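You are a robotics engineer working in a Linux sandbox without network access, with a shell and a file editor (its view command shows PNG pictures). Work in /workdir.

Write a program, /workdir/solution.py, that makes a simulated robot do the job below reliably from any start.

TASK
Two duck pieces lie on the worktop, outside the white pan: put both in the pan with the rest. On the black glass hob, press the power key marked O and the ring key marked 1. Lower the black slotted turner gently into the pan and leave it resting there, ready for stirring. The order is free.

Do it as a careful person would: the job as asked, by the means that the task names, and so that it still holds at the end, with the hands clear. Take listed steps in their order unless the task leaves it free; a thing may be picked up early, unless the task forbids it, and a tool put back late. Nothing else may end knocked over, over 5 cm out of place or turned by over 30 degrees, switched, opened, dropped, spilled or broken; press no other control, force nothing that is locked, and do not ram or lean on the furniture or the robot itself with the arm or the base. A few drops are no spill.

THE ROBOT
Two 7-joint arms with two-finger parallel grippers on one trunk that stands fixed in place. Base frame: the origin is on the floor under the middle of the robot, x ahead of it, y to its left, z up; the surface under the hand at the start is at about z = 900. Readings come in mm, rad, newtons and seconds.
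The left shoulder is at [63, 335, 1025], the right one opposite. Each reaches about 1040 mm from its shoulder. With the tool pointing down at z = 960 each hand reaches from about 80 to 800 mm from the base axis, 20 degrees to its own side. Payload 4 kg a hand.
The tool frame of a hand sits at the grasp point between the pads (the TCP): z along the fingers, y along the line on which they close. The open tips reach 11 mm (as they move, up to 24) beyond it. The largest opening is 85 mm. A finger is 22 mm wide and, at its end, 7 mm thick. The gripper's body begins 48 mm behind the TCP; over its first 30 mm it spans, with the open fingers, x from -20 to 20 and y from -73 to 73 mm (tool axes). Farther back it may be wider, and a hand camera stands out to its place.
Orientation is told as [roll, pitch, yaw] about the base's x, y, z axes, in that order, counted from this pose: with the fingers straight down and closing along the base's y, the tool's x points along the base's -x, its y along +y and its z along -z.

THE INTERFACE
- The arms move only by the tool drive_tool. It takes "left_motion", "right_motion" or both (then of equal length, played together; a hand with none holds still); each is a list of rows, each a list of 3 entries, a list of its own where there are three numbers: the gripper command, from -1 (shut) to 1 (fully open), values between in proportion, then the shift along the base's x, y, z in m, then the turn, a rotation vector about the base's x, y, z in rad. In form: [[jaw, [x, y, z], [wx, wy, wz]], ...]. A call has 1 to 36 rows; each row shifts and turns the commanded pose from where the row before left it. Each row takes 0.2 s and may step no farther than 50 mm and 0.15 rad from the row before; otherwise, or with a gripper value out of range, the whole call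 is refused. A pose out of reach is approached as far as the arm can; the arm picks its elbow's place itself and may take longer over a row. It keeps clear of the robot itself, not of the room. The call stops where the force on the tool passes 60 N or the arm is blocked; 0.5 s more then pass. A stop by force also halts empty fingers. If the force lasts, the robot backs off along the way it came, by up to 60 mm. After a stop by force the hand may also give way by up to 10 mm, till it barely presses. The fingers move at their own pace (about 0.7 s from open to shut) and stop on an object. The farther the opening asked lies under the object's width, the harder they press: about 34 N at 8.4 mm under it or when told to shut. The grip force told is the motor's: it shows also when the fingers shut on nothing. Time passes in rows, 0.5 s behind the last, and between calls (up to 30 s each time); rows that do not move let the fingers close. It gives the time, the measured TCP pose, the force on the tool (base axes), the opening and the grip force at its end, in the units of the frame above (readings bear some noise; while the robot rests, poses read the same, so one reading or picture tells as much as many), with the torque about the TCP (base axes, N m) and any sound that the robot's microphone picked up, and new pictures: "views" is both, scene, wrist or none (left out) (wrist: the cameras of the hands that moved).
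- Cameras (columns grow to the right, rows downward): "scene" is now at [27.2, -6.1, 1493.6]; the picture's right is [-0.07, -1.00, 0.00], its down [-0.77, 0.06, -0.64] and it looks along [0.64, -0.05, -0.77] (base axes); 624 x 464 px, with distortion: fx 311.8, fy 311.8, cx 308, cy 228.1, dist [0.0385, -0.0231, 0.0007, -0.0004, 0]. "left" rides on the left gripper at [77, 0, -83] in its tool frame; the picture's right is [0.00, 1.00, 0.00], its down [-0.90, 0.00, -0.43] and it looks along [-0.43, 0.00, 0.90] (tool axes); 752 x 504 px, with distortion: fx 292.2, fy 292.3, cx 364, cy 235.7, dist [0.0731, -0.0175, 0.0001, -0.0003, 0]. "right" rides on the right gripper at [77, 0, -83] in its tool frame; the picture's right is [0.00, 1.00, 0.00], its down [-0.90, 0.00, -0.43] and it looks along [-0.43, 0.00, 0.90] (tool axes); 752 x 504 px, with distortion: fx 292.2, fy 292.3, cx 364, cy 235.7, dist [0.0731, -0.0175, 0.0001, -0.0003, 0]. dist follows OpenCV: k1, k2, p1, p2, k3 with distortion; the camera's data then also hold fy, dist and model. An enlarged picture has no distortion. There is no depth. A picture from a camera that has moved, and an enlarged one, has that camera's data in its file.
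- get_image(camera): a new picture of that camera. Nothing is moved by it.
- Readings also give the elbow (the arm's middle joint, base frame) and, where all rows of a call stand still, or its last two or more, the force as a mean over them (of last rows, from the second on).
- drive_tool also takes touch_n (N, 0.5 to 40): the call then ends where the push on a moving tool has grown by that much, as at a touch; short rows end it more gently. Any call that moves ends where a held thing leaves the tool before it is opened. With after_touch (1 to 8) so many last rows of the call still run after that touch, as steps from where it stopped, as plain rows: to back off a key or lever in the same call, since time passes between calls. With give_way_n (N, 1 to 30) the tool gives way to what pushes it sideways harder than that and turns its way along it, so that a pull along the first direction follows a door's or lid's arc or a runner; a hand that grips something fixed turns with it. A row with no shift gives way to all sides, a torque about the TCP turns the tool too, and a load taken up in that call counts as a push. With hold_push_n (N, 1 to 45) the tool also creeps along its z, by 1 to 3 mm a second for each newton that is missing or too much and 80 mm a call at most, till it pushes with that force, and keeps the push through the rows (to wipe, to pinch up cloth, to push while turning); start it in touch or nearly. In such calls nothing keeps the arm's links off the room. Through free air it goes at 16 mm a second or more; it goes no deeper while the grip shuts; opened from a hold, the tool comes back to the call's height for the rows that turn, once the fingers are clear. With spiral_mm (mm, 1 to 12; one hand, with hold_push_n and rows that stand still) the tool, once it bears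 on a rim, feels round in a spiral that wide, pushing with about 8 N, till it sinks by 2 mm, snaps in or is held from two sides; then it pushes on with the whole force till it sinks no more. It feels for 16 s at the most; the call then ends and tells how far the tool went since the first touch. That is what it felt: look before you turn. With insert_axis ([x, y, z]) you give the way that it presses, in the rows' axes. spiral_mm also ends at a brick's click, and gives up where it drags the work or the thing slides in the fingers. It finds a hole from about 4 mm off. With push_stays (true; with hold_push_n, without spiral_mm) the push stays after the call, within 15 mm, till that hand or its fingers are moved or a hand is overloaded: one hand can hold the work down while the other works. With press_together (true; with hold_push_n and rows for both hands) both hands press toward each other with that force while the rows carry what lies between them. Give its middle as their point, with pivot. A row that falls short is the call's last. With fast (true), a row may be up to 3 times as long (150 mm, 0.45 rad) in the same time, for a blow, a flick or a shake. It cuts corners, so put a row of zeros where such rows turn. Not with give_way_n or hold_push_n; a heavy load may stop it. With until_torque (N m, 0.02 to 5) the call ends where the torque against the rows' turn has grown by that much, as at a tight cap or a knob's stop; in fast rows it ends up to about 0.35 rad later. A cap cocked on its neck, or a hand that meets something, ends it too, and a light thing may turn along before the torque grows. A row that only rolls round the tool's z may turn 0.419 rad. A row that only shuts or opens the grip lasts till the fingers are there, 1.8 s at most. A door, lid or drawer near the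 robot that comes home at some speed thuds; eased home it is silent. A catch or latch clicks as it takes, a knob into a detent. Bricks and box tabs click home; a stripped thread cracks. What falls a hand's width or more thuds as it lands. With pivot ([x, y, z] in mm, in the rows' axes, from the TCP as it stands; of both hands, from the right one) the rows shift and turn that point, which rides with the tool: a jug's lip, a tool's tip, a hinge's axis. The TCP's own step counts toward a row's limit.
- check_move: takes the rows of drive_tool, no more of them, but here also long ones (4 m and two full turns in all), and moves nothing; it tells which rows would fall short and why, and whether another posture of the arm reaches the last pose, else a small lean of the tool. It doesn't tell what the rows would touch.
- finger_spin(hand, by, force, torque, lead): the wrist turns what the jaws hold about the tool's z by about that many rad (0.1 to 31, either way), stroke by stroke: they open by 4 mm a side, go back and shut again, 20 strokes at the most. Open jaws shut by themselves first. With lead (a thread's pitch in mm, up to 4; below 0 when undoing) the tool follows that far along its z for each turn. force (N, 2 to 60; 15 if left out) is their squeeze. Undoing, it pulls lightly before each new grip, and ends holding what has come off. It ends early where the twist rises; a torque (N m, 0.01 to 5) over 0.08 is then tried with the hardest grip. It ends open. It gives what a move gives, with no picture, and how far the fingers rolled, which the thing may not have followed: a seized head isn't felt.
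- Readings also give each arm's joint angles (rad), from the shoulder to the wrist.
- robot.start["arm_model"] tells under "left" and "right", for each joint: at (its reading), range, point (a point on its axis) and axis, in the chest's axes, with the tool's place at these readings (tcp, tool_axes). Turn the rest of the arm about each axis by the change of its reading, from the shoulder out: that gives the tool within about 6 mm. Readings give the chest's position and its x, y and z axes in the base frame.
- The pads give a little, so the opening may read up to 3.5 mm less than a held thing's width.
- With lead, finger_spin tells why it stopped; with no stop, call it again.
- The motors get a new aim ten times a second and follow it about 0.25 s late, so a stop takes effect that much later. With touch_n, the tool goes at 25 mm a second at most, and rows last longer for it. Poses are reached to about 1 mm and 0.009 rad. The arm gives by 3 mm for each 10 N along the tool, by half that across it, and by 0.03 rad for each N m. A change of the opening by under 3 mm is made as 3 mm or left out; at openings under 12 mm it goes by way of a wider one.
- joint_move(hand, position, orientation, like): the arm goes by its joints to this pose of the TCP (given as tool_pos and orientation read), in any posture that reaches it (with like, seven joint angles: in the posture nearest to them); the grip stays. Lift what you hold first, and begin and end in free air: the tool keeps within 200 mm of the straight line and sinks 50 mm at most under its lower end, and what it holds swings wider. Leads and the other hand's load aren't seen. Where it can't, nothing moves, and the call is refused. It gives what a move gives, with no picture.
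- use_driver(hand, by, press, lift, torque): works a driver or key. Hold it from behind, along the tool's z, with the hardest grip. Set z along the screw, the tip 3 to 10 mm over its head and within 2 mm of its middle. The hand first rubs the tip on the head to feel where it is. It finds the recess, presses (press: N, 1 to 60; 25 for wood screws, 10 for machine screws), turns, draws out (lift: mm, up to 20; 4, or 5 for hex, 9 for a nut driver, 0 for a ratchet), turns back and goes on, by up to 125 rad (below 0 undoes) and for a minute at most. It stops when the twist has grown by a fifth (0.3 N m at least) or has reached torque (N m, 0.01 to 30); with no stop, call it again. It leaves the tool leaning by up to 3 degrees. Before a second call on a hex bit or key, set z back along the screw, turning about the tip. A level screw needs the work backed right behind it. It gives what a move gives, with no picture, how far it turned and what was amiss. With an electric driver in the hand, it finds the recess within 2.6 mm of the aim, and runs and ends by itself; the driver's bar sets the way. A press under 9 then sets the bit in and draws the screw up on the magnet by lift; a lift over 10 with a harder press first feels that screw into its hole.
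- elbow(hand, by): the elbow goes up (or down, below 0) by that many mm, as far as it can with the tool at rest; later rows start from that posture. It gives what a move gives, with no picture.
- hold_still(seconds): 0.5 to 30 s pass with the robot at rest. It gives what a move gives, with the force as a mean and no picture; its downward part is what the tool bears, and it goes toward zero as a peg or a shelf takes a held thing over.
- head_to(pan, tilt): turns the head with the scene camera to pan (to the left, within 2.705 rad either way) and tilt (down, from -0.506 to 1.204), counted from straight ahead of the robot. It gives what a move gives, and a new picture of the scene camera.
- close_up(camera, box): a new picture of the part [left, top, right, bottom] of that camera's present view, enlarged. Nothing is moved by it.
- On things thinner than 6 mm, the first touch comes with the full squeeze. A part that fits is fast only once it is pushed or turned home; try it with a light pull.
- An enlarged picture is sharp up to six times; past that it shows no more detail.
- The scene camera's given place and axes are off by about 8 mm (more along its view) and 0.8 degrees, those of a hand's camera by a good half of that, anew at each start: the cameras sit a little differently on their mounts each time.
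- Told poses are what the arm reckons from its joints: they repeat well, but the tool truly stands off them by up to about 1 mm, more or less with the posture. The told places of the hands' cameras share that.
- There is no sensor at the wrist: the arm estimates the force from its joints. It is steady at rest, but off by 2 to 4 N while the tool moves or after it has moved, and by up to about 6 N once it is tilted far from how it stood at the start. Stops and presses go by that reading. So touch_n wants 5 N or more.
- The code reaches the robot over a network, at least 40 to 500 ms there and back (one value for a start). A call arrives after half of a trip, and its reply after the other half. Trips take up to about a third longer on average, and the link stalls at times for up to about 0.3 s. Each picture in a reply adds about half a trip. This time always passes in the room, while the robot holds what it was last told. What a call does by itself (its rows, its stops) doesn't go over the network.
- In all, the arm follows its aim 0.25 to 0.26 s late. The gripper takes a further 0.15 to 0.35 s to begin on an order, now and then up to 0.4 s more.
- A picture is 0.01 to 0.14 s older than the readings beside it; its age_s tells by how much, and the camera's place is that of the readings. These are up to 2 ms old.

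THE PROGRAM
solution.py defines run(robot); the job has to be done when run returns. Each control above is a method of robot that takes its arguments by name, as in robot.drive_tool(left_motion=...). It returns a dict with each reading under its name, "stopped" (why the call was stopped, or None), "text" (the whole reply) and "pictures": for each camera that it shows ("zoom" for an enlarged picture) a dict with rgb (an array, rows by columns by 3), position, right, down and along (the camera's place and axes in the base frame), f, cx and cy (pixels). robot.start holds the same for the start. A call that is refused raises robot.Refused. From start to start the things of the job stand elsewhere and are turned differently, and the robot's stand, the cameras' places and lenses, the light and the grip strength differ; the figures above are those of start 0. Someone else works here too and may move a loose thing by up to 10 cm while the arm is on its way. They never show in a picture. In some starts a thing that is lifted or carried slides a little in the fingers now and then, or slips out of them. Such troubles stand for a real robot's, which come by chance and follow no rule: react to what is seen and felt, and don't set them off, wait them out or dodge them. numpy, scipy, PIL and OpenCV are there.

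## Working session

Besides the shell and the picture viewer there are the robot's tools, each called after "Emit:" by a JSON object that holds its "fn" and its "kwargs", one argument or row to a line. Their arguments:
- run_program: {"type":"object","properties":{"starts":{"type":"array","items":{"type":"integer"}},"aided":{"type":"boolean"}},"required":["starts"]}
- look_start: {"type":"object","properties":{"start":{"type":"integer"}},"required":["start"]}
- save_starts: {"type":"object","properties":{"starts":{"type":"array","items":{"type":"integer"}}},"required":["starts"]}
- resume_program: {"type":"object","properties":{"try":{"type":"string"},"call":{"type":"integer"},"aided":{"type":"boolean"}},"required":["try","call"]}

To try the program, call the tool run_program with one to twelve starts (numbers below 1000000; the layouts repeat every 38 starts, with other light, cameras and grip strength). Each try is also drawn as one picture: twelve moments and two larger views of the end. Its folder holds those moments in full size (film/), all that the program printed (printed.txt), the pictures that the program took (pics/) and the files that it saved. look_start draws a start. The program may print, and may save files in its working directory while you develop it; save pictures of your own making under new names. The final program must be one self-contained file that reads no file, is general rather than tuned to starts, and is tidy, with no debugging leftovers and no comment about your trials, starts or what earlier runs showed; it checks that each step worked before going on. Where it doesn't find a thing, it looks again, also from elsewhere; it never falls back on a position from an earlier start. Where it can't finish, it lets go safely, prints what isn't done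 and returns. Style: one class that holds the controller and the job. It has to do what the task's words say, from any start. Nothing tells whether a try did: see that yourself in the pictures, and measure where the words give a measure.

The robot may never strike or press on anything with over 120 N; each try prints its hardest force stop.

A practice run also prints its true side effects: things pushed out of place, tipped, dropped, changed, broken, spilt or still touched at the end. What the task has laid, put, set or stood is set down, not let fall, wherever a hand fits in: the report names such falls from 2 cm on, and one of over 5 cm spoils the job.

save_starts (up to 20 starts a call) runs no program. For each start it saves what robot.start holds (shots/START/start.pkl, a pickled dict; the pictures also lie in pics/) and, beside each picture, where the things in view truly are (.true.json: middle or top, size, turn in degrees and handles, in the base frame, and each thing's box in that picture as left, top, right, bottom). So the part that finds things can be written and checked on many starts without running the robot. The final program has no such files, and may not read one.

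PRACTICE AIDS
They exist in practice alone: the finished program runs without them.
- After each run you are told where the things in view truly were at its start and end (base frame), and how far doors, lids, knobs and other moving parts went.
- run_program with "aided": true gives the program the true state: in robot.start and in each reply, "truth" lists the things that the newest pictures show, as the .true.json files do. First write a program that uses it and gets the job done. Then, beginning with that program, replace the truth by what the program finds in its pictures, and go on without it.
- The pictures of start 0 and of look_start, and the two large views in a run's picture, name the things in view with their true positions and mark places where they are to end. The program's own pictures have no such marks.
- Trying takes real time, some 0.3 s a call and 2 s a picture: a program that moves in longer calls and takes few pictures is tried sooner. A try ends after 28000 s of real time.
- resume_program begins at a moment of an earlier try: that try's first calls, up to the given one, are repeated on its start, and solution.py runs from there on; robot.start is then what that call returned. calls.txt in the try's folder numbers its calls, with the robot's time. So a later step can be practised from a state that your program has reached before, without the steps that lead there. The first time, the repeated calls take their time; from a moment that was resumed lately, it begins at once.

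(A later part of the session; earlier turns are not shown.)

```bash
cd /workdir; wc -l dev/main.py dev/debug.py; cat dev/main.py | head -420
```

```text
  929 dev/main.py
   62 dev/debug.py
  991 total
"""Put two duck pieces in the pan, rest the turner in it and switch on ring 1 of the hob.

Lengths are in mm, angles in rad, places in the robot's base frame. A pose is a pair of a place
and a rotation matrix. The head camera finds things; a hand camera finds them again from close by
just before the hand acts.
"""
from itertools import product

import cv2
import numpy as np
from scipy import ndimage
from scipy.spatial.transform import Rotation

DEG = np.pi / 180
UP = np.array([0.0, 0.0, 1.0])

# The robot.
SIDE = {"left": 1, "right": -1}
FULL_OPENING = 85.0
JAW_STEP = 3.1                          # the least change of the opening that the gripper makes
LIGHT_GRIP = 4.0                        # N
WRIST_TO_TCP = 310.0
WRIST_RANGE = (275.0, 714.0)            # usable distances from the shoulder to the wrist
TIP_REACH = 23.5                        # of the nearly shut fingertips beyond the TCP
CAMERA_AHEAD = np.diag([1.0, -1.0, -1.0])   # fingers down, hand camera on the side of +x

EASY_POSTURE = [0.0, 0.4, 0.6, 1.1, -0.2, 1.7, 0.6]       # joint angles far from every limit
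HEAD_VIEWS = ((0.0, 0.85), (0.3, 0.75), (-0.3, 0.95))     # pan, tilt
AHEAD = np.array([620.0, 0.0, 913.0])   # the middle of what the arms reach on the worktop

# Heights in the kitchen.
WORKTOP = 900.0
GLASS = WORKTOP + 5
PAN_FLOOR = GLASS + 5
PAN_RIM = GLASS + 58
BOWL_RIM = WORKTOP + 100
HOVER = WORKTOP + 140                   # a TCP this high carries things over both rims

# Shapes of the things.
PAN_RADIUS = 151.0
PAN_OVER_HANDLES = 188.0
PAN_CELLS = np.moveaxis(np.mgrid[-160:161, -160:161], 0, -1)    # a grid round the pan's middle
BOWL_RADIUS = 105.0
DUCK_HEIGHT = 27.0
DUCK_MARGIN = 30.0                      # the fingers come down this much wider than the piece
KEY_RADIUS = 9.3
KEYS = {"O": 130.0, "-": 85.0, "+": 45.0, "1": -20.0, "2": -75.0, "3": -130.0}   # along the row
KEY_TILT = 30 * DEG                     # leaning back this much, the hand passes under no handle
DIGIT_BESIDE_KEY = -21.0
TURNER_ALONG = np.array([-168, -150, -100, -70, -45, -10, 25, 45, 56, 75, 100, 130, 160])
TURNER_HALF_WIDTH = np.array([6, 10, 10.5, 9.5, 8, 6.5, 7, 11, 14.5, 19, 23, 28, 29])
TURNER_UNDERSIDE = np.array([2, 0, 2, 5, 9, 12, 7, 3, 1, 0, 7, 17, 27])
TURNER_ON_RIM = np.array([-98.0, 0.0, 2.0])     # the point of the handle that is laid on the rim
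TURNER_OPENING = 48.0
BLADE_FIRST = 4 * DEG                   # held this much steeper than it will lie, the blade lands first


class Trouble(Exception):
    """A step didn't go as planned; the job looks again and retries."""


class Cook:
    """The controller and the job."""

    def __init__(self, robot):
        self.robot = robot
        self.readings = dict(robot.start)
        self.opening = dict.fromkeys(SIDE, FULL_OPENING)
        self.taken_at = dict.fromkeys(SIDE)     # while a hand holds something: the pose where it took it
        chest = np.array(robot.start["chest position"])
        self.shoulder = {hand: chest + robot.start["arm_model"][hand]["point"][1] for hand in SIDE}
        self.white = {name: self.white_of(shot) for name, shot in robot.start["pictures"].items()}
        self.whole = {}                 # each camera's latest whole picture
        self.main = self.helper = None  # the hand on the side of the pan, and the other one
        self.pan = self.bowl = self.panel = None
        self.failed_grips = []          # the lines along which the present duck piece didn't hold
        self.meat = self.loose = None   # maps over PAN_CELLS: the meat, and nearness to grains and oil

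    # ------------------------------------------------------------------ geometry

    @staticmethod
    def unit(heading):
        return np.array([np.cos(heading), np.sin(heading), 0.0])

    @staticmethod
    def wrap(angle, near=0.0):
        return near + (angle - near + np.pi) % (2 * np.pi) - np.pi

    @staticmethod
    def attitude(heading, tilt=0.0, roll=0.0):
        """Fingers down, tipped by tilt toward heading; the hand camera is on that side."""
        return Rotation.from_euler("ZXY", [heading, roll, -tilt]).as_matrix() @ CAMERA_AHEAD

    @staticmethod
    def frame(place, heading, pitch=0.0):
        """A thing's own frame: x toward heading, dipping by pitch."""
        return place, Rotation.from_euler("ZY", [heading, pitch]).as_matrix()

    @staticmethod
    def relative(pose, frame):
        return frame[1].T @ (pose[0] - frame[0]), frame[1].T @ pose[1]

    @staticmethod
    def absolute(pose, frame):
        return frame[0] + frame[1] @ pose[0], frame[1] @ pose[1]

    def angles(self, rotation, near):
        heading, roll, pitch = Rotation.from_matrix(rotation @ CAMERA_AHEAD).as_euler("ZXY")
        return np.array([self.wrap(heading, near), -pitch, roll])

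    def bearing(self, hand, place):
        x, y = place[:2] - self.shoulder[hand][:2]
        return np.arctan2(y, x)

    def reaches(self, hand, place, rotation):
        """Whether the elbow and the wrist joints have room to spare in this pose."""
        wrist = place - WRIST_TO_TCP * rotation[:, 2]
        distance = np.linalg.norm(wrist - self.shoulder[hand])
        bearing = self.bearing(hand, wrist)
        twist = self.angles(rotation, bearing)[0] - bearing
        return WRIST_RANGE[0] < distance < WRIST_RANGE[1] and abs(twist) < 140 * DEG and wrist[0] > 170

    def within_reach(self, hand, place, least_tilt=0):
        """The most upright pose at a place, or as near to it as the hand gets."""
        heading = self.bearing(hand, place)
        for short, tilt in product(range(0, 400, 20), range(least_tilt, 46, 5)):
            pose = place - short * self.unit(heading), self.attitude(heading, tilt * DEG)
            if self.reaches(hand, *pose):
                return pose
        return place, self.attitude(heading)

    def gap(self, points):
        """How far points stay from the pan and the mixing bowl, and from under their rims."""
        gap = np.inf
        for centre, radius, top in ((self.pan, PAN_OVER_HANDLES, PAN_RIM), (self.bowl, BOWL_RADIUS, BOWL_RIM)):
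            if centre is not None:
                beside = np.linalg.norm(points[:, :2] - centre[:2], axis=1) - radius
                gap = min(gap, np.maximum(beside, points[:, 2] - top).min())
        return gap

    def clearance(self, place, rotation, opening):
        """The gap that the gripper and its camera leave."""
        half = opening / 2
        sections = [(11, half + 7, 20), (13, half + 16, -10), (14, half + 32, -28),
                    (16, half / 2 + 50, -52), (18, half / 4 + 63, -73), (37, 37, -110)]
        hull = [(a * x, b * y, z) for x, y, z in sections for a in (-1, 0, 1) for b in (-1, 1)]
        hull += list(product((55, 100), (-22, 22), (-62,)))
        return self.gap(place + np.array(hull) @ rotation.T)

    # ------------------------------------------------------------------ motion

    def pose(self, hand):
        turn = Rotation.from_euler("xyz", self.readings[hand + "_orientation"]).as_matrix()
        return np.array(self.readings[hand + "_tool_pos"]), turn @ np.diag([-1.0, 1.0, -1.0])

    def note(self, reply):
        self.readings.update(reply)
        return reply

    def row(self, hand, shift=(0, 0, 0), turn=(0, 0, 0)):
        jaw = 2 * self.opening[hand] / FULL_OPENING - 1
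        return [float(jaw), [float(v) / 1000 for v in shift], [float(v) for v in turn]]

    def drive(self, hand, rows, **options):
        """Play the rows and tell why they were stopped, if they were."""
        stopped = self.note(self.robot.drive_tool(**{hand + "_motion": rows}, **options))["stopped"]
        empty = self.readings[hand + "_grip_width"] < 4 or self.readings[hand + "_gripper_force"] < 1
        if self.taken_at[hand] and (empty or "left the" in (stopped or "")):
            self.taken_at[hand] = None
            raise Trouble("it slipped out of the fingers")
        return stopped

    def move(self, hand, place, rotation=None, step=40.0):
        """Go straight to a pose, easing in and out, the wrist turning the way that it has room."""
        for _ in range(3):
            here, now = self.pose(hand)
            rotation = now if rotation is None else rotation
            joints = self.readings[hand + "_joint angles"]
            first = self.angles(now, -SIDE[hand] * (joints[0] - joints[2] + joints[6]))
            last = self.angles(rotation, self.bearing(hand, place - WRIST_TO_TCP * rotation[:, 2]))
            length = max(np.linalg.norm(place - here) / step, np.linalg.norm(last - first) / 0.125)
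            count = int(np.ceil(length)) + 2
            pace = np.minimum(np.minimum(np.arange(1, count + 1), np.arange(count, 0, -1)), 2)
            shares = np.r_[0, np.cumsum(pace)] / pace.sum()
            turns = [self.attitude(*(first + share * (last - first))) for share in shares]
            rows = [self.row(hand, (place - here) * (shares[i + 1] - shares[i]),
                             Rotation.from_matrix(turns[i + 1] @ turns[i].T).as_rotvec())
                    for i in range(count)]
            stopped = self.drive(hand, rows[:36])
            here, now = self.pose(hand)
            if np.linalg.norm(place - here) < 4 and Rotation.from_matrix(rotation @ now.T).magnitude() < 0.04:
                return
            if stopped and "force" in stopped:
                break
        raise Trouble(f"the {hand} hand didn't get where it should ({stopped})")

    def rise(self, hand, height):
        place = self.pose(hand)[0]
        if place[2] < height - 5:
            self.move(hand, np.r_[place[:2], height], step=25)

    def lower(self, hand, height):
        """Sink slowly to a height or to a touch, and tell whether it touched.

        The force is only an estimate, so a touch counts when it is felt twice at the same height.
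        """
        felt_at = np.inf
        for _ in range(8):
            drop = self.pose(hand)[0][2] - height
            count = int(np.ceil(drop / 1.6))
            if count < 1:
                break
            touched = self.drive(hand, [self.row(hand, -UP * drop / count)] * min(count, 36), touch_n=5.5)
            if touched and felt_at - self.pose(hand)[0][2] < 2:
                return True
            if touched:
                felt_at = self.pose(hand)[0][2]
            elif count <= 36:
                break
        return False

    def reach_down(self, hand, place, rotation):
        """Bring the open fingers down round a thing on the worktop."""
        self.move(hand, place + 35 * UP, rotation, step=18)
        if self.lower(hand, place[2] + 1) and self.pose(hand)[0][2] > place[2] + 7:
            raise Trouble("a finger met something on the way down")
        self.lower(hand, place[2])

    def set_opening(self, hand, *openings):
        rows = []
        for opening in openings:
            self.opening[hand] = opening
            rows.append(self.row(hand))
        self.drive(hand, rows)

    def close_lightly(self, hand, widths):
        """Shut the fingers by half steps till they just press; each is a step back and a longer one on."""
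        self.set_opening(hand, widths[1])
        while self.readings[hand + "_gripper_force"] < LIGHT_GRIP and self.opening[hand] > widths[0]:
            self.set_opening(hand, self.opening[hand] + JAW_STEP, self.opening[hand] - JAW_STEP / 2)

    def confirm_grasp(self, hand, widths):
        width = self.readings[hand + "_grip_width"]
        if not widths[0] < width < widths[1] or self.readings[hand + "_gripper_force"] < LIGHT_GRIP:
            raise Trouble(f"the fingers shut at {width:.0f} mm")
        self.taken_at[hand] = self.pose(hand)
        return width

    def release(self, hand, margin):
        self.taken_at[hand] = None
        self.set_opening(hand, min(self.readings[hand + "_grip_width"] + margin, FULL_OPENING))

    def park(self, hand):
        """Take the open hand up and to its own side, out of the head camera's view, in an easy posture."""
        place = np.array([450.0, SIDE[hand] * 560.0, 1160.0])
        here = self.pose(hand)[0]
        if np.linalg.norm(place - here) < 20:
            return
        self.rise(hand, HOVER)
        self.opening[hand] = FULL_OPENING
        if here[2] < 1125:
            self.move(hand, *self.within_reach(hand, np.array([480.0, 0.7 * here[1] + 0.3 * place[1], 1130.0])))
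        try:
            self.note(self.robot.joint_move(hand=hand, position=place.tolist(), orientation=[0, 0, np.pi],
                                            like=EASY_POSTURE))
        except self.robot.Refused:
            self.move(hand, place, self.attitude(0.0))

    def set_down(self, hand, place, rotation):
        """Carry what the hand holds to a pose on the worktop, and let go there."""
        self.rise(hand, HOVER)
        self.move(hand, np.r_[place[:2], HOVER], rotation, step=25)
        self.move(hand, place + 25 * UP, step=15)
        self.lower(hand, place[2] - 1)
        self.release(hand, 20)

    def let_go_safely(self):
        """Put back what a hand still holds, free the fingers and withdraw both hands."""
        for hand in SIDE:
            try:
                if self.taken_at[hand]:
                    self.set_down(hand, *self.taken_at[hand])
            except Trouble as trouble:
                print("While putting back:", trouble)
            try:
                if self.taken_at[hand]:
                    self.lower(hand, WORKTOP + TIP_REACH)
                if self.readings[hand + "_gripper_force"] > 1:
                    self.release(hand, 18)
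                self.park(hand)
            except Trouble as trouble:
                print("While withdrawing:", trouble)

    # ------------------------------------------------------------------ pictures

    @staticmethod
    def white_of(shot):
        """A camera's colour cast, from the bright worktop that fills much of its picture."""
        pixels = shot["rgb"].reshape(-1, 3).astype(np.float32)
        pixels = pixels[pixels.max(axis=1) < 252]
        level = pixels.min(axis=1)
        colour = np.median(pixels[level >= np.percentile(level, 65)], axis=0)
        return colour / colour.mean()

    @staticmethod
    def project(shot, points):
        rays = points - shot["position"]
        depth = np.maximum(rays @ shot["along"], 1.0)
        x, y = rays @ shot["right"] / depth, rays @ shot["down"] / depth
        k1, k2 = shot.get("dist", (0, 0))[:2]
        square = np.minimum(x * x + y * y, 3.0)
        gain = shot["f"] * (1 + k1 * square + k2 * square ** 2)
        return gain * x + shot["cx"], gain * y + shot["cy"]

    def picture(self, camera, around=None, half=None):
        """A new picture; with around and half, enlarged to that patch of the worktop."""
        if around is None:
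            shot = self.whole[camera] = self.note(self.robot.get_image(camera=camera))["pictures"][camera]
        else:
            corners = around + np.array(list(product((-1, 1), (-1, 1), (0,)))) * (*half, 0)
            columns, rows = self.project(self.whole[camera], corners)
            height, width = self.whole[camera]["rgb"].shape[:2]
            box = [max(columns.min(), 0), max(rows.min(), 0), min(columns.max(), width), min(rows.max(), height)]
            shot = self.note(self.robot.close_up(camera=camera, box=[int(v) for v in box]))["pictures"]["zoom"]
        shot = dict(shot, rgb=shot["rgb"] / self.white[camera])
        if camera in SIDE:
            shot["gripper"] = (*self.pose(camera), self.readings[camera + "_grip_width"], bool(self.taken_at[camera]))
        return shot

    def top_view(self, shot, centre, half, cell, relief=None):
        """The picture laid on the level of centre, or on heights relief(places): colours, what is seen, places."""
        steps = [np.arange(-int(h / cell), int(h / cell) + 1) * cell for h in half]
        places = centre + np.stack(np.meshgrid(*steps, [0.0], indexing="ij"), axis=-1)[:, :, 0]
        if relief:
            places[..., 2] = relief(places)
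        columns, rows = self.project(shot, places)
        rgb = shot["rgb"].astype(np.float32)
        seen = (columns > 1) & (rows > 1) & (columns < rgb.shape[1] - 2) & (rows < rgb.shape[0] - 2)
        if "gripper" in shot:
            place, rotation, opening, holding = shot["gripper"]
            eye, rays = (shot["position"] - place) @ rotation, (places - shot["position"]) @ rotation
            tips = TIP_REACH + (14 if holding else 6) - 12.5 * (opening / FULL_OPENING) ** 2.5
            gap = -10 if holding else opening / 2 - 6
            for x in (-14, 0, 26 if holding else 16):
                hit = eye + rays * ((x - eye[0]) / np.minimum(rays[..., :1], -1e-6))
                aside, ahead = np.abs(hit[..., 1]), hit[..., 2]
                inner = gap - 0.8 * np.maximum(-22 - ahead, 0)
                outer = opening / 2 + 18 + 0.9 * (tips - ahead)
                seen &= ~((ahead < tips) & (aside > inner) & (aside < outer)) & (ahead > -44)
        view = cv2.remap(rgb, columns.astype(np.float32), rows.astype(np.float32), cv2.INTER_LINEAR,
                         borderMode=cv2.BORDER_REPLICATE)
        return view, seen, places

    @staticmethod
    def disc(diameter, cell):
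        size = 2 * max(int(diameter / cell / 2), 1) + 1
        return cv2.getStructuringElement(cv2.MORPH_ELLIPSE, (size, size))

    @staticmethod
    def redness(view):
        return (view[..., 0] - view[..., 1]) / (view[..., 0] + view[..., 1] + 25)

    def match(self, evidence, seen, places, shape, size, headings=(0.0,), scales=(1.0,), allowed=True):
        """Where, among the allowed cells, a shape fits best: (score, place, heading).

        shape(along, across) gives the cells where evidence should be 1 and those where it should
        be 0. The score is the difference of their means; unseen cells don't count.
        """
        cell = places[1, 0, 0] - places[0, 0, 0]
        steps = np.arange(-int(size / cell), int(size / cell) + 1) * cell
        x, y = np.meshgrid(steps, steps, indexing="ij")
        seen = seen.astype(np.float32)
        evidence = (evidence.astype(np.float32) - 0.5) * seen
        best = (-np.inf, None, None)
        for heading, scale in product(headings, scales):
            cos, sin = np.cos(heading) / scale, np.sin(heading) / scale
            on, off = shape(x * cos + y * sin, y * cos - x * sin)
            kernel = (on / on.sum() - off / off.sum()).astype(np.float32)
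            fit = cv2.filter2D(evidence, -1, kernel, borderType=cv2.BORDER_CONSTANT)
            share = cv2.filter2D(seen, -1, np.abs(kernel) / 2, borderType=cv2.BORDER_CONSTANT)
            fit *= allowed / np.sqrt(np.maximum(share, 0.4))
            peak = np.unravel_index(fit.argmax(), fit.shape)
            if fit[peak] > best[0]:
                best = (float(fit[peak]), places[peak], heading)
        return best

    # ------------------------------------------------------------------ finding things

    def find_pan(self, shot, near, half, cell):
        """The pan is bright inside its thin black rim."""
        view, seen, places = self.top_view(shot, np.r_[near[:2], PAN_RIM], half, cell)
        grey = view[..., :2].mean(axis=2)
        bright = grey / (cv2.dilate(grey, self.disc(20, cell)) + 20)

        def rim(along, across):
            out = np.hypot(along, across) - PAN_RADIUS
            return (out > -7 - 2 * cell) & (out < -3 - cell / 2), np.abs(out) < 1 + cell / 2

        return self.match(bright, seen, places, rim, 165, scales=np.arange(0.97, 1.031, 0.01))

    def find_bowl(self, shot, near, half, cell):
        """The steel bowl shows as a circle of edges with plain worktop round it."""
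        view, seen, places = self.top_view(shot, np.r_[near[:2], BOWL_RIM], half, cell)
        edges = ndimage.gaussian_gradient_magnitude(np.log(view[..., 1] + 20), 0.8)

        def rim(along, across):
            out = np.hypot(along, across) - BOWL_RADIUS
            return np.abs(out + 1) < 1.5 + cell / 2, (out > 3 + 2 * cell) & (out < 12 + 3 * cell)

        return self.match(np.minimum(edges / 0.1, 1), seen, places, rim, 135, scales=np.arange(0.96, 1.041, 0.02))

    def find_panel(self, shot, near, half, cell, headings):
        """The row of white rings on the black glass."""
        view, seen, places = self.top_view(shot, np.r_[near[:2], GLASS + 1], half, cell)
        grey = view.min(axis=2)
        ground = cv2.morphologyEx(grey, cv2.MORPH_OPEN, self.disc(26, cell))
        marks = np.clip((grey - ground) / (3 * ground + 70), 0, 1)

        def rings(along, across):
            out = np.min([np.hypot(along, across - key) for key in KEYS.values()], axis=0) - KEY_RADIUS
```

```bash
cd /workdir; sed -n 420,860p dev/main.py
```

```text
            out = np.min([np.hypot(along, across - key) for key in KEYS.values()], axis=0) - KEY_RADIUS
            on = np.abs(out + 0.4 * cell - 0.5) < 0.4 + 0.6 * cell
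            return on, (out > 1.5 + cell) & (out < 6 + 2 * cell) & (along > -9)

        return self.match(marks, seen, places, rings, 155, headings, scales=(0.98, 1.0, 1.02))

    def find_turner(self, shot, near, within, cell, headings, relief=None):
        """The turner's outline, dark on a lighter ground, with its middle within this far of near."""
        view, seen, places = self.top_view(shot, near, (within + 185, within + 185), cell, relief)
        allowed = np.linalg.norm((places - near)[..., :2], axis=2) < within
        grey = view.max(axis=2) * seen
        ground = cv2.morphologyEx(grey, cv2.MORPH_CLOSE, self.disc(90, cell))
        dark = np.clip((0.75 - (grey + 12) / (ground + 12)) / 0.4, 0, 1)

        def outline(along, across):
            width = np.interp(along, TURNER_ALONG, TURNER_HALF_WIDTH)
            out = np.maximum(np.abs(across) - width, np.abs(along + 3) - 163)
            return (out < 0) / (width + 10), (out > cell / 2) & (out < 12 + cell)

        return self.match(dark, seen, places, outline, 185, headings, allowed=allowed)

    def find_ducks(self, shot, near, half, cell):
        """Middles and outlines of the meat-red lumps outside the pan and the bowl, the nearest first."""
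        view, seen, places = self.top_view(shot, np.r_[near[:2], WORKTOP + DUCK_HEIGHT / 2], half, cell)
        view = cv2.GaussianBlur(view, (0, 0), 0.7)
        red, surplus = self.redness(view), view[..., 0] - view[..., 1]
        flesh = (surplus > 20) & (red < 0.5) & (view[..., 1] - view[..., 2] < 0.4 * surplus)
        meat = ((red > 0.09) & (surplus > 14) & seen).astype(np.uint8)
        meat = cv2.morphologyEx(meat, cv2.MORPH_CLOSE, self.disc(7, cell))
        meat = cv2.morphologyEx(meat, cv2.MORPH_OPEN, self.disc(7, cell))
        labels, count = ndimage.label(meat)
        ducks = []
        for label in range(1, count + 1):
            lump = labels == label
            if not 300 < lump.sum() * cell ** 2 < 3200 or np.median(surplus[lump]) < 28 or flesh[lump].mean() < 0.25:
                continue
            points = places[lump]
            outline = cv2.convexHull(points[:, :2].astype(np.float32))
            narrow, wide = sorted(cv2.minAreaRect(outline)[1])
            centre = points.mean(axis=0)
            ray = centre - shot["position"]
            hidden = [np.linalg.norm((centre + ray * (top - centre[2]) / ray[2] - vessel)[:2]) < radius
                      for vessel, radius, top in ((self.pan, PAN_RADIUS, PAN_RIM), (self.bowl, BOWL_RADIUS + 8, BOWL_RIM))
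                      if vessel is not None]
            if narrow > 14 and wide < 85 and centre[0] < self.pan[0] - 40 and not any(hidden):
                ducks.append((centre, outline[:, 0]))
        return sorted(ducks, key=lambda duck: np.linalg.norm(duck[0][:2] - near[:2]))

    # ------------------------------------------------------------------ looking round

    def views(self):
        """Pictures of the worktop: from the head with the hands out of the way, then from the hands."""
        for pan, tilt in HEAD_VIEWS:
            for hand in SIDE:
                self.park(hand)
            if np.abs(np.subtract(self.readings["head pan, tilt"], (pan, tilt))).max() > 0.02:
                self.note(self.robot.head_to(pan=pan, tilt=tilt))
            yield self.picture("scene")
        for hand in SIDE:
            shot = self.look_down(hand, AHEAD + (0, SIDE[hand] * 200, 0), HOVER + 160, least_tilt=25)
            self.park(hand)
            yield shot

    def look_down(self, hand, place, height, least_tilt=0):
        """A hand camera's picture of a place, with the TCP above it at this height."""
        self.rise(hand, HOVER - 30)
        self.move(hand, *self.within_reach(hand, np.r_[place[:2], height], least_tilt))
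        return self.picture(hand)

    def find_fixtures(self):
        """Find the pan, the keys and the bowl roughly, and give the hands their roles."""
        for shot in self.views():
            pan_score, pan, _ = self.find_pan(shot, AHEAD, (400, 560), 3)
            panel_score, *panel = self.find_panel(shot, AHEAD, (300, 500), 2, np.arange(-12, 13, 3) * DEG)
            if pan_score > 0.15 and panel_score > 0.3:
                self.pan, self.panel = pan, panel
                score, bowl, _ = self.find_bowl(shot, AHEAD, (400, 620), 3)
                self.bowl = bowl if score > 0.28 and np.linalg.norm(bowl - pan) > 250 else None
                self.main, self.helper = ("right", "left") if pan[1] < 0 else ("left", "right")
                self.refine_bowl()
                return True
        return False

    def refine_bowl(self):
        """The gripper may have to work right beside the bowl, so fix its place from close by."""
        if self.bowl is not None:
            hand = "left" if self.bowl[1] > 0 else "right"
            back = 45 * self.unit(self.bearing(hand, self.bowl))
            shot = self.look_down(hand, self.bowl - back, BOWL_RIM + 130, least_tilt=25)
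            score, bowl, _ = self.find_bowl(shot, self.bowl, (190, 190), 1.5)
            if score > 0.3 and np.linalg.norm(bowl - self.bowl) < 80:
                self.bowl = bowl
            self.park(hand)

    def look_over_pan(self, hand, back=35.0, least_tilt=30):
        """Fix the pan's place from above it, and give the picture."""
        place = self.pan - back * self.unit(self.bearing(hand, self.pan))
        shot = self.look_down(hand, place, PAN_RIM + 125, least_tilt)
        score, pan, _ = self.find_pan(shot, self.pan, (290, 290), 1.5)
        if score < 0.2:
            raise Trouble("the pan's rim isn't in view")
        self.pan = pan
        return shot

    def map_pan(self):
        """Note what lies where in the pan; tell by how many square mm the meat has grown."""
        self.opening[self.main] = FULL_OPENING
        shot = self.look_over_pan(self.main)
        view, seen, _ = self.top_view(shot, np.r_[self.pan[:2], PAN_FLOOR + 17], (160, 160), 1)
        floor = np.linalg.norm(PAN_CELLS, axis=2) < 122
        smooth = cv2.GaussianBlur(view, (0, 0), 1)
        meat = (self.redness(smooth) > 0.13).astype(np.uint8)
        meat = cv2.morphologyEx(meat, cv2.MORPH_CLOSE, self.disc(3, 1))
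        meat = cv2.morphologyEx(meat, cv2.MORPH_OPEN, self.disc(9, 1))
        before, self.meat = self.meat, ((meat > 0) | ~seen) & floor

        between = floor & ~ndimage.binary_dilation(self.meat, self.disc(11, 1))
        level = np.log(view[..., 1] + 20)
        rough = np.sqrt(cv2.GaussianBlur((level - cv2.GaussianBlur(level, (0, 0), 2)) ** 2, (0, 0), 2))
        grains = between & (rough > 0.045)
        yellow = self.redness(smooth[..., 1:])
        oil = between & (self.redness(smooth) < 0.08) & (yellow > np.percentile(yellow[between & ~grains], 25) + 0.1)
        oil = ndimage.binary_opening(oil, self.disc(9, 1))
        self.loose = (0.15 * grains + 1.2 * ndimage.gaussian_filter(1.0 * grains, 22)
                      + 1.5 * ndimage.binary_dilation(oil, self.disc(30, 1)))
        if before is None:
            return 0
        return int(ndimage.binary_opening(self.meat & ~before, self.disc(9, 1)).sum())

    # ------------------------------------------------------------------ the duck pieces

    def plan_duck_grip(self, hand, shot, ducks):
        """Across the piece's narrowest way, with room for the fingers: (place, rotation, width).

        The fingertips go down to the worktop, since a piece's sloping sides squeeze out of a higher grip.
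        """
        centre, outline = ducks[0]
        ray = centre - shot["position"]
        smear = 0.6 * DUCK_HEIGHT * ray[:2] / ray[2]
        view, seen, places = self.top_view(shot, centre, (70, 70), 2)
        grey = view.max(axis=2)
        offsets = places[..., :2] - centre[:2]
        things = [offsets[seen & (grey < 0.3 * np.percentile(grey, 80)) & (np.linalg.norm(offsets, axis=2) > 26)]]
        things += [other - centre[:2] for _, other in ducks[1:] for _ in range(10)]
        things = np.vstack(things)
        plans = []
        for twist, tilt in product(range(-120, 121, 5), (0, 10, 20, 30)):
            rotation = self.attitude(self.bearing(hand, centre) + twist * DEG, tilt * DEG)
            across = rotation[:2, 1]
            width = np.ptp(outline @ across) - abs(smear @ across)
            opening = min(width + DUCK_MARGIN, FULL_OPENING)
            place = np.r_[centre[:2], WORKTOP + 0.8 + 11 * np.sin(tilt * DEG)] - TIP_REACH * rotation[:, 2]
            place[:2] += 7 * rotation[:2, 2]
            if not all(self.reaches(hand, np.r_[place[:2], z], rotation) for z in (place[2], HOVER - 30)):
                continue
            beside = np.abs(things @ (across[1], -across[0])) < 16
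            crowd = np.sum(beside & (np.abs(things @ across) < opening / 2 + 16))
            cost = (width + 0.15 * tilt + 0.02 * abs(twist) + min(0.3 * crowd, 20)
                    + 2 * max(8 - self.clearance(place, rotation, opening), 0)
                    + 8 * sum(abs(across @ failed) > 0.94 for failed in self.failed_grips))
            plans.append((cost, (place, rotation, width)))
        if not plans:
            raise Trouble("the duck piece is out of reach")
        return min(plans, key=lambda plan: plan[0])[1]

    def pick_duck(self, hand, centre):
        """Look, line up, look again and take the piece; tell its width, or None if none is there."""
        shot = self.look_down(hand, centre - 25 * self.unit(self.bearing(hand, centre)), HOVER + 20)
        for lined_up in (False, True, True, True):
            ducks = self.find_ducks(shot, centre, (160, 160), 1)
            if not ducks:
                return None
            moved = np.linalg.norm((ducks[0][0] - centre)[:2])
            if lined_up and moved < 15:
                break
            centre = ducks[0][0]
            place, rotation, width = self.plan_duck_grip(hand, shot, ducks)
            self.opening[hand] = min(width + DUCK_MARGIN, FULL_OPENING)
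            self.move(hand, np.r_[place[:2], HOVER - 30], rotation)
            shot = self.picture(hand)
        else:
            raise Trouble("the duck piece doesn't stay where it was seen")
        place[:2] += (ducks[0][0] - centre)[:2]
        self.reach_down(hand, place, rotation)
        self.close_lightly(hand, (14, min(width + 9, FULL_OPENING - JAW_STEP)))
        width = self.confirm_grasp(hand, (13, 55))
        force = self.readings[hand + "_gripper_force"]
        self.failed_grips.append(rotation[:2, 1])
        self.rise(hand, HOVER - 30)
        if self.readings[hand + "_gripper_force"] < min(0.6 * force, LIGHT_GRIP):
            raise Trouble("it is creeping out of the fingers")
        self.failed_grips.clear()
        return width

    def plan_duck_spot(self, hand, width):
        """The pose that sets the held piece on bare floor, away from the grains and oil that it would stir up."""
        taken = self.meat | (np.linalg.norm(PAN_CELLS, axis=2) > 112)
        crowd = (taken + self.loose + 0.2 * np.exp(-ndimage.distance_transform_edt(~taken) / 6)).astype(np.float32)
        x, y = np.mgrid[-50:51, -50:51]
        plans = []
        for twist in range(-60, 61, 15):
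            heading = self.bearing(hand, self.pan) + twist * DEG
            along, across = x * np.cos(heading) + y * np.sin(heading), y * np.cos(heading) - x * np.sin(heading)
            piece = (along / 22) ** 2 + (across / (width / 2 + 4)) ** 2 < 1
            fingers = (np.abs(along + 4) < 15) & (np.abs(across) < width / 2 + 13)
            overlap = cv2.filter2D(crowd, -1, np.maximum(2.0 * piece, fingers).astype(np.float32))
            hollows = (overlap == ndimage.minimum_filter(overlap, 15)) & ~taken
            for cell, tilt in product(zip(*np.nonzero(hollows)), range(15, 51, 5)):
                rotation = self.attitude(heading, tilt * DEG)
                place = np.r_[self.pan[:2] + PAN_CELLS[cell], PAN_FLOOR + 18] - 11 * rotation[:, 2]
                if self.reaches(hand, np.r_[place[:2], HOVER - 30], rotation):
                    plans.append((overlap[cell] + 3 * tilt + 0.3 * abs(twist), (place, rotation)))
        if not plans:
            raise Trouble("the pan is out of reach")
        return min(plans, key=lambda plan: plan[0])[1]

    def place_duck(self, hand, width):
        self.look_over_pan(hand)
        place, rotation = self.plan_duck_spot(hand, width)
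        self.move(hand, np.r_[place[:2], HOVER - 30], rotation, step=25)
        self.move(hand, place + 35 * UP, step=15)
        self.lower(hand, place[2])
        self.release(hand, 10)
        self.rise(hand, HOVER - 30)

    def next_duck(self, passed_over, thorough):
        """Where a piece lies outside the pan, if one is seen."""
        for shot in self.views():
            for centre, _ in self.find_ducks(shot, AHEAD - (70, 0, 0), (380, 520), 2):
                if all(np.linalg.norm(centre - other) > 25 for other in passed_over):
                    return centre
            if not thorough:
                break
        return None

    def put_ducks_in_pan(self):
        """Done when two pieces have arrived in the pan and none is seen outside it."""
        arrived, passed_over, carried = 0, [], False
        for _ in range(12):
            try:
                if carried or self.meat is None:
                    arrived += self.map_pan() > 200
                    carried = False
                centre = self.next_duck(passed_over, thorough=arrived < 2)
                if centre is None:
                    return arrived >= 2
                near = np.linalg.norm((centre - self.shoulder[self.main])[:2]) < 800
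                hand = self.main if near else self.helper
                width = self.pick_duck(hand, centre)
                if width is None:
                    passed_over.append(centre)
                else:
                    carried = True
                    self.place_duck(hand, width)
                if hand != self.main:
                    self.park(hand)
            except Trouble as trouble:
                print("Duck piece:", trouble)
                self.let_go_safely()
        return False

    # ------------------------------------------------------------------ the keys

    def on_panel(self, along_row):
        centre, heading = self.panel
        return centre + along_row * self.unit(heading + 90 * DEG)

    def read_hob(self, hand):
        """Fix the keys' place from close by; give the red digits beside the three ring keys."""
        centre, heading = self.panel
        for back in (55, 20, 100):
            self.rise(hand, HOVER)
            self.move(hand, np.r_[centre[:2], HOVER] - back * self.unit(heading), self.attitude(heading, KEY_TILT))
            shot = self.picture(hand)
            score, *panel = self.find_panel(shot, centre, (75, 210), 0.75, heading + np.arange(-3, 3.1, 0.75) * DEG)
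            if score > 0.28:
                break
        else:
            raise Trouble("the keys aren't in view")
        self.panel = panel
        shot = self.picture(hand, self.on_panel(KEYS["2"] + DIGIT_BESIDE_KEY), (40, 85))
        views = [self.top_view(shot, self.on_panel(KEYS[ring] + DIGIT_BESIDE_KEY), (14, 11), 0.5)[0] for ring in "123"]
        return [np.clip((view[..., 0] - view[..., 1:].max(axis=2) - 20) / 60, 0, 1) for view in views]

    @staticmethod
    def hob_state(digits):
        """Whether the display is lit, and whether ring 1 shows other than the idle rings' zero."""
        lit = [digit.sum() > 40 for digit in digits]
        if sum(lit) < 2:
            return False, False
        likeness = [cv2.matchTemplate(np.pad(digits[0], 8), idle, cv2.TM_CCORR_NORMED).max() for idle in digits[1:]]
        return True, lit[0] and max(likeness) < 0.8

    def press(self, hand, key, force, beyond):
        """One short press with the lowest edge of the shut fingertips, this far beyond the key's middle."""
        self.opening[hand] = 0.0
        ahead, rotation = self.unit(self.panel[1]), self.attitude(self.panel[1], KEY_TILT)
        above = self.on_panel(KEYS[key]) + beyond * ahead + 14 * UP - rotation @ (-11, 0, TIP_REACH)
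        clear = above + 45 * UP - 45 * ahead
        self.move(hand, clear, rotation)
        self.move(hand, above, step=15)
        self.drive(hand, [self.row(hand, -2 * UP)] * int(12 + force / 3), touch_n=force, after_touch=1)
        self.move(hand, above, step=15)
        self.move(hand, clear, step=25)
        self.opening[hand] = FULL_OPENING

    def switch_on_ring(self):
        """Press the power key, then ring key 1; a key is pressed again, harder, only if it didn't take."""
        presses = {key: [(8, -1), (14, -6), (20, 4), (38, -1)] for key in "O1"}
        for _ in range(12):
            try:
                powered, ring_on = self.hob_state(self.read_hob(self.main))
                key = "1" if powered else "O"
                if ring_on or not presses[key]:
                    return ring_on
                self.press(self.main, key, *presses[key].pop(0))
            except Trouble as trouble:
                print("Hob:", trouble)
                self.let_go_safely()
        return False

    # ------------------------------------------------------------------ the turner

    def plan_turner_grip(self, centre, heading):
        """(hand, pose, opening, final): final if that hold can go on to lay the turner in the pan.

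        In a tight place the hand comes down off to one side, and a finger draws the handle in.
        """
        ahead, left = self.unit(heading), self.unit(heading + 90 * DEG)
        plans = []
        for hand, along, tilt, back in product(SIDE, (-130, -100, -80, -60, -45, -35, -25),
                                               (0, 15, 25, 35, 40, 45), (0, 180)):
            rotation = self.attitude(heading + back * DEG, tilt * DEG)
            place = centre + along * ahead - 16 * rotation[:, 2]
            place[2] = WORKTOP + 1 + np.abs(rotation[2]) @ (11, 0, TIP_REACH)
            if not (self.reaches(hand, place, rotation) and self.reaches(hand, np.r_[place[:2], HOVER], rotation)):
                continue
            final = hand == self.main and not back and tilt >= 35 and -60 <= along <= -35
            for aside in range(-24, 25, 8):
                pose, opening = (place + aside * left, rotation), TURNER_OPENING + 1.5 * abs(aside)
                cost = (60 * (not final) + 0.3 * abs(along + 45) + 0.3 * abs(tilt - (37 if final else 20))
                        + 0.6 * abs(aside) + 8 * max(14 - self.clearance(*pose, opening), 0))
                plans.append((cost, (hand, pose, opening, final)))
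        if not plans:
            raise Trouble("the turner is out of reach")
        return min(plans, key=lambda plan: plan[0])[1]

    def spot_turner(self, shot, centre):
        """The turner's middle and the way its blade points, from a hand camera."""
        near = np.r_[centre[:2], WORKTOP + 13]
        score, centre, heading = self.find_turner(shot, near, 140, 3, np.arange(0, 360, 4) * DEG)

        def relief(places):
            return WORKTOP + 4 + np.interp((places - centre) @ self.unit(heading), TURNER_ALONG, TURNER_UNDERSIDE)

        for cell, spread in ((2, 4 * DEG), (1.25, 2 * DEG)):
            headings = heading + np.linspace(-spread, spread, 9)
            score, centre, heading = self.find_turner(shot, centre, 30, cell, headings, relief)
        if score < 0.4:
            raise Trouble("the turner isn't where it was seen")
        return centre, heading

    def pick_turner(self, centre, heading):
        """Take the turner by its handle: (hand, final, the hand's pose in the turner's own frame)."""
        hand = self.plan_turner_grip(centre, heading)[0]
        shot = self.look_down(hand, centre, HOVER + 85, least_tilt=25)
        centre, heading = self.spot_turner(shot, centre)
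        for _ in range(4):
            hand, (place, rotation), opening, final = self.plan_turner_grip(centre, heading)
            self.park(self.helper if hand == self.main else self.main)
            self.move(hand, np.r_[place[:2], HOVER], rotation)
            planned = self.frame(np.r_[centre[:2], WORKTOP], heading)
            centre, heading = self.spot_turner(self.picture(hand), centre)
            lying = self.frame(np.r_[centre[:2], WORKTOP], heading)
            hold = self.relative((place, rotation), planned)
            if np.linalg.norm(lying[0] - planned[0]) < 18 and np.abs(lying[1] - planned[1]).max() < 0.08:
                break
        else:
            raise Trouble("the turner doesn't stay where it was seen")
        place, rotation = self.absolute(hold, lying)
        self.opening[hand] = opening
        self.move(hand, np.r_[place[:2], HOVER - 15], rotation)
        self.reach_down(hand, place, rotation)
        self.set_opening(hand, 0.0)
        self.confirm_grasp(hand, (10, 28))
        hold = hold[0] * (1, 0, 1), hold[1]
        self.lift_turner(hand, hold)
        return hand, final, hold

    def lift_turner(self, hand, hold):
        """Draw it out from under any rim or handle first, where it would catch."""
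        place, rotation = self.pose(hand)
        edges = np.c_[np.tile(TURNER_ALONG, 2), np.r_[TURNER_HALF_WIDTH, -TURNER_HALF_WIDTH], np.tile(TURNER_UNDERSIDE, 2)]
        edges = place + (edges - hold[0]) @ hold[1] @ rotation.T

        def cost(shift):
            room = min(self.gap(edges + shift), *(self.clearance(place + share * shift, rotation, 20) for share in (0.5, 1)))
            return np.linalg.norm(shift) + 20 * max(12 - room, 0)

        shift = min((np.array([x, y, 0.0]) for x, y in product(range(-100, 101, 10), repeat=2)), key=cost)
        if shift.any():
            self.move(hand, place + shift + 6 * UP, step=10)
            self.taken_at[hand] = place + shift, rotation
        self.move(hand, np.r_[(place + shift)[:2], HOVER], step=15)

    def relay_turner(self, hand, hold):
        """Lay the turner on the strip before the hob, where the main hand can take it the right way."""
        side = SIDE[self.helper]
        lying = self.frame(np.array([self.panel[0][0] - 160, side * 130, WORKTOP]), side * 60 * DEG)
        self.set_down(hand, *self.absolute(hold, lying))

    def plan_turner_rest(self, hand, hold):
        """Where the blade lies lowest with the handle on the rim: that point of the rim, heading, pitch."""
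        radius = np.linalg.norm(PAN_CELLS, axis=2)
        ground = np.maximum(np.interp(radius, (112, 135, PAN_RADIUS), (PAN_FLOOR, PAN_FLOOR + 22, PAN_RIM)),
                            PAN_FLOOR + 24 * self.meat)
        along = np.repeat(np.arange(-30, 165, 5), 7)
        across = np.tile(np.linspace(-1, 1, 7), len(along) // 7) * np.interp(along, TURNER_ALONG, TURNER_HALF_WIDTH)
        under = np.interp(along, TURNER_ALONG, TURNER_UNDERSIDE) - TURNER_ON_RIM[2]
        lever = along - TURNER_ON_RIM[0]
        plans = []
        for twist, aside in product(range(-50, 51, 5), range(-25, 26, 5)):
            heading = self.bearing(hand, self.pan) + twist * DEG
            ahead, left = self.unit(heading), self.unit(heading + 90 * DEG)
            rim = aside * left - np.sqrt(PAN_RADIUS ** 2 - aside ** 2) * ahead
            cells = rim + lever[:, None] * ahead + across[:, None] * left
            below = ndimage.map_coordinates(ground, (cells[:, :2] - PAN_CELLS[0, 0]).T, order=0, mode="nearest")
            pitch = np.arcsin(np.min((PAN_RIM + under - below) / lever))
            place, rotation = self.absolute(hold, self.resting(rim, heading, pitch + BLADE_FIRST))
            if self.reaches(hand, place + 70 * UP, rotation):
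                plans.append((-pitch / DEG + 0.04 * abs(twist) + 0.06 * abs(aside), (rim, heading, pitch)))
        if not plans:
            raise Trouble("the pan is out of reach")
        return min(plans, key=lambda plan: plan[0])[1]

    def resting(self, rim, heading, pitch):
        """The turner's frame with its handle on the rim, at this offset from the pan's middle."""
        place, rotation = self.frame(self.pan + rim, heading, pitch)
        return place - rotation @ TURNER_ON_RIM, rotation

    def lay_turner_in_pan(self, hand, hold):
```

```bash
cd /workdir; sed -n 860,1400p dev/main.py
```

```text
    def lay_turner_in_pan(self, hand, hold):
        """Lower it blade first till the handle meets the rim, and let go."""
        self.look_over_pan(hand, back=80, least_tilt=35)
        rim, heading, pitch = self.plan_turner_rest(hand, hold)
        place, rotation = self.absolute(hold, self.resting(rim, heading, pitch + BLADE_FIRST))
        self.move(hand, place + 70 * UP, rotation, step=25)
        self.move(hand, place + 40 * UP, step=10)
        self.lower(hand, place[2] - 18)
        self.release(hand, 18)
        self.move(hand, self.pose(hand)[0] + 60 * UP - 15 * self.unit(heading), step=15)

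    def turner_rests_in_pan(self):
        """Whether its blade and its middle are seen well inside the rim."""
        self.opening[self.main] = FULL_OPENING
        back = 60 * self.unit(self.bearing(self.main, self.pan))
        shot = self.look_down(self.main, self.pan - back, PAN_RIM + 135, least_tilt=30)
        score, centre, heading = self.find_turner(shot, self.pan - 15 * UP, 130, 2, np.arange(0, 360, 3) * DEG)
        inside = [np.linalg.norm((centre + along * self.unit(heading) - self.pan)[:2]) for along in (-20, 150)]
        return score > 0.4 and inside[0] < PAN_RADIUS - 25 and inside[1] < PAN_RADIUS - 10

    def locate_turner(self):
        """The turner's middle and heading, if it is seen outside the pan."""
        for shot in self.views():
            score, centre, heading = self.find_turner(shot, AHEAD, 400, 3, np.arange(0, 360, 4) * DEG)
            if score > 0.45 and np.linalg.norm((centre - self.pan)[:2]) > PAN_RADIUS:
                return centre, heading
        return None

    def put_turner_in_pan(self):
        for _ in range(9):
            try:
                if self.meat is None:
                    self.map_pan()
                lying = self.locate_turner()
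                if lying is None:
                    return self.turner_rests_in_pan()
                hand, final, hold = self.pick_turner(*lying)
                if not final:
                    self.relay_turner(hand, hold)
                    continue
                self.lay_turner_in_pan(hand, hold)
                if self.turner_rests_in_pan():
                    return True
            except Trouble as trouble:
                print("Turner:", trouble)
                self.let_go_safely()
        return False

    # ------------------------------------------------------------------ the job

    def run(self):
        steps = {"the duck pieces put in the pan": self.put_ducks_in_pan,
                 "the turner laid in the pan": self.put_turner_in_pan,
                 "the power key and ring key 1 pressed": self.switch_on_ring}
        undone = list(steps)
        try:
            if self.find_fixtures():
                for name, step in steps.items():
                    if step():
                        undone.remove(name)
            else:
                print("The pan and the hob's keys weren't found.")
        except (Trouble, self.robot.Refused) as trouble:
            print("Stopped:", trouble)
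        self.let_go_safely()
        print("Not done: " + "; ".join(undone) if undone else "All done.")


def run(robot):
    Cook(robot).run()
```

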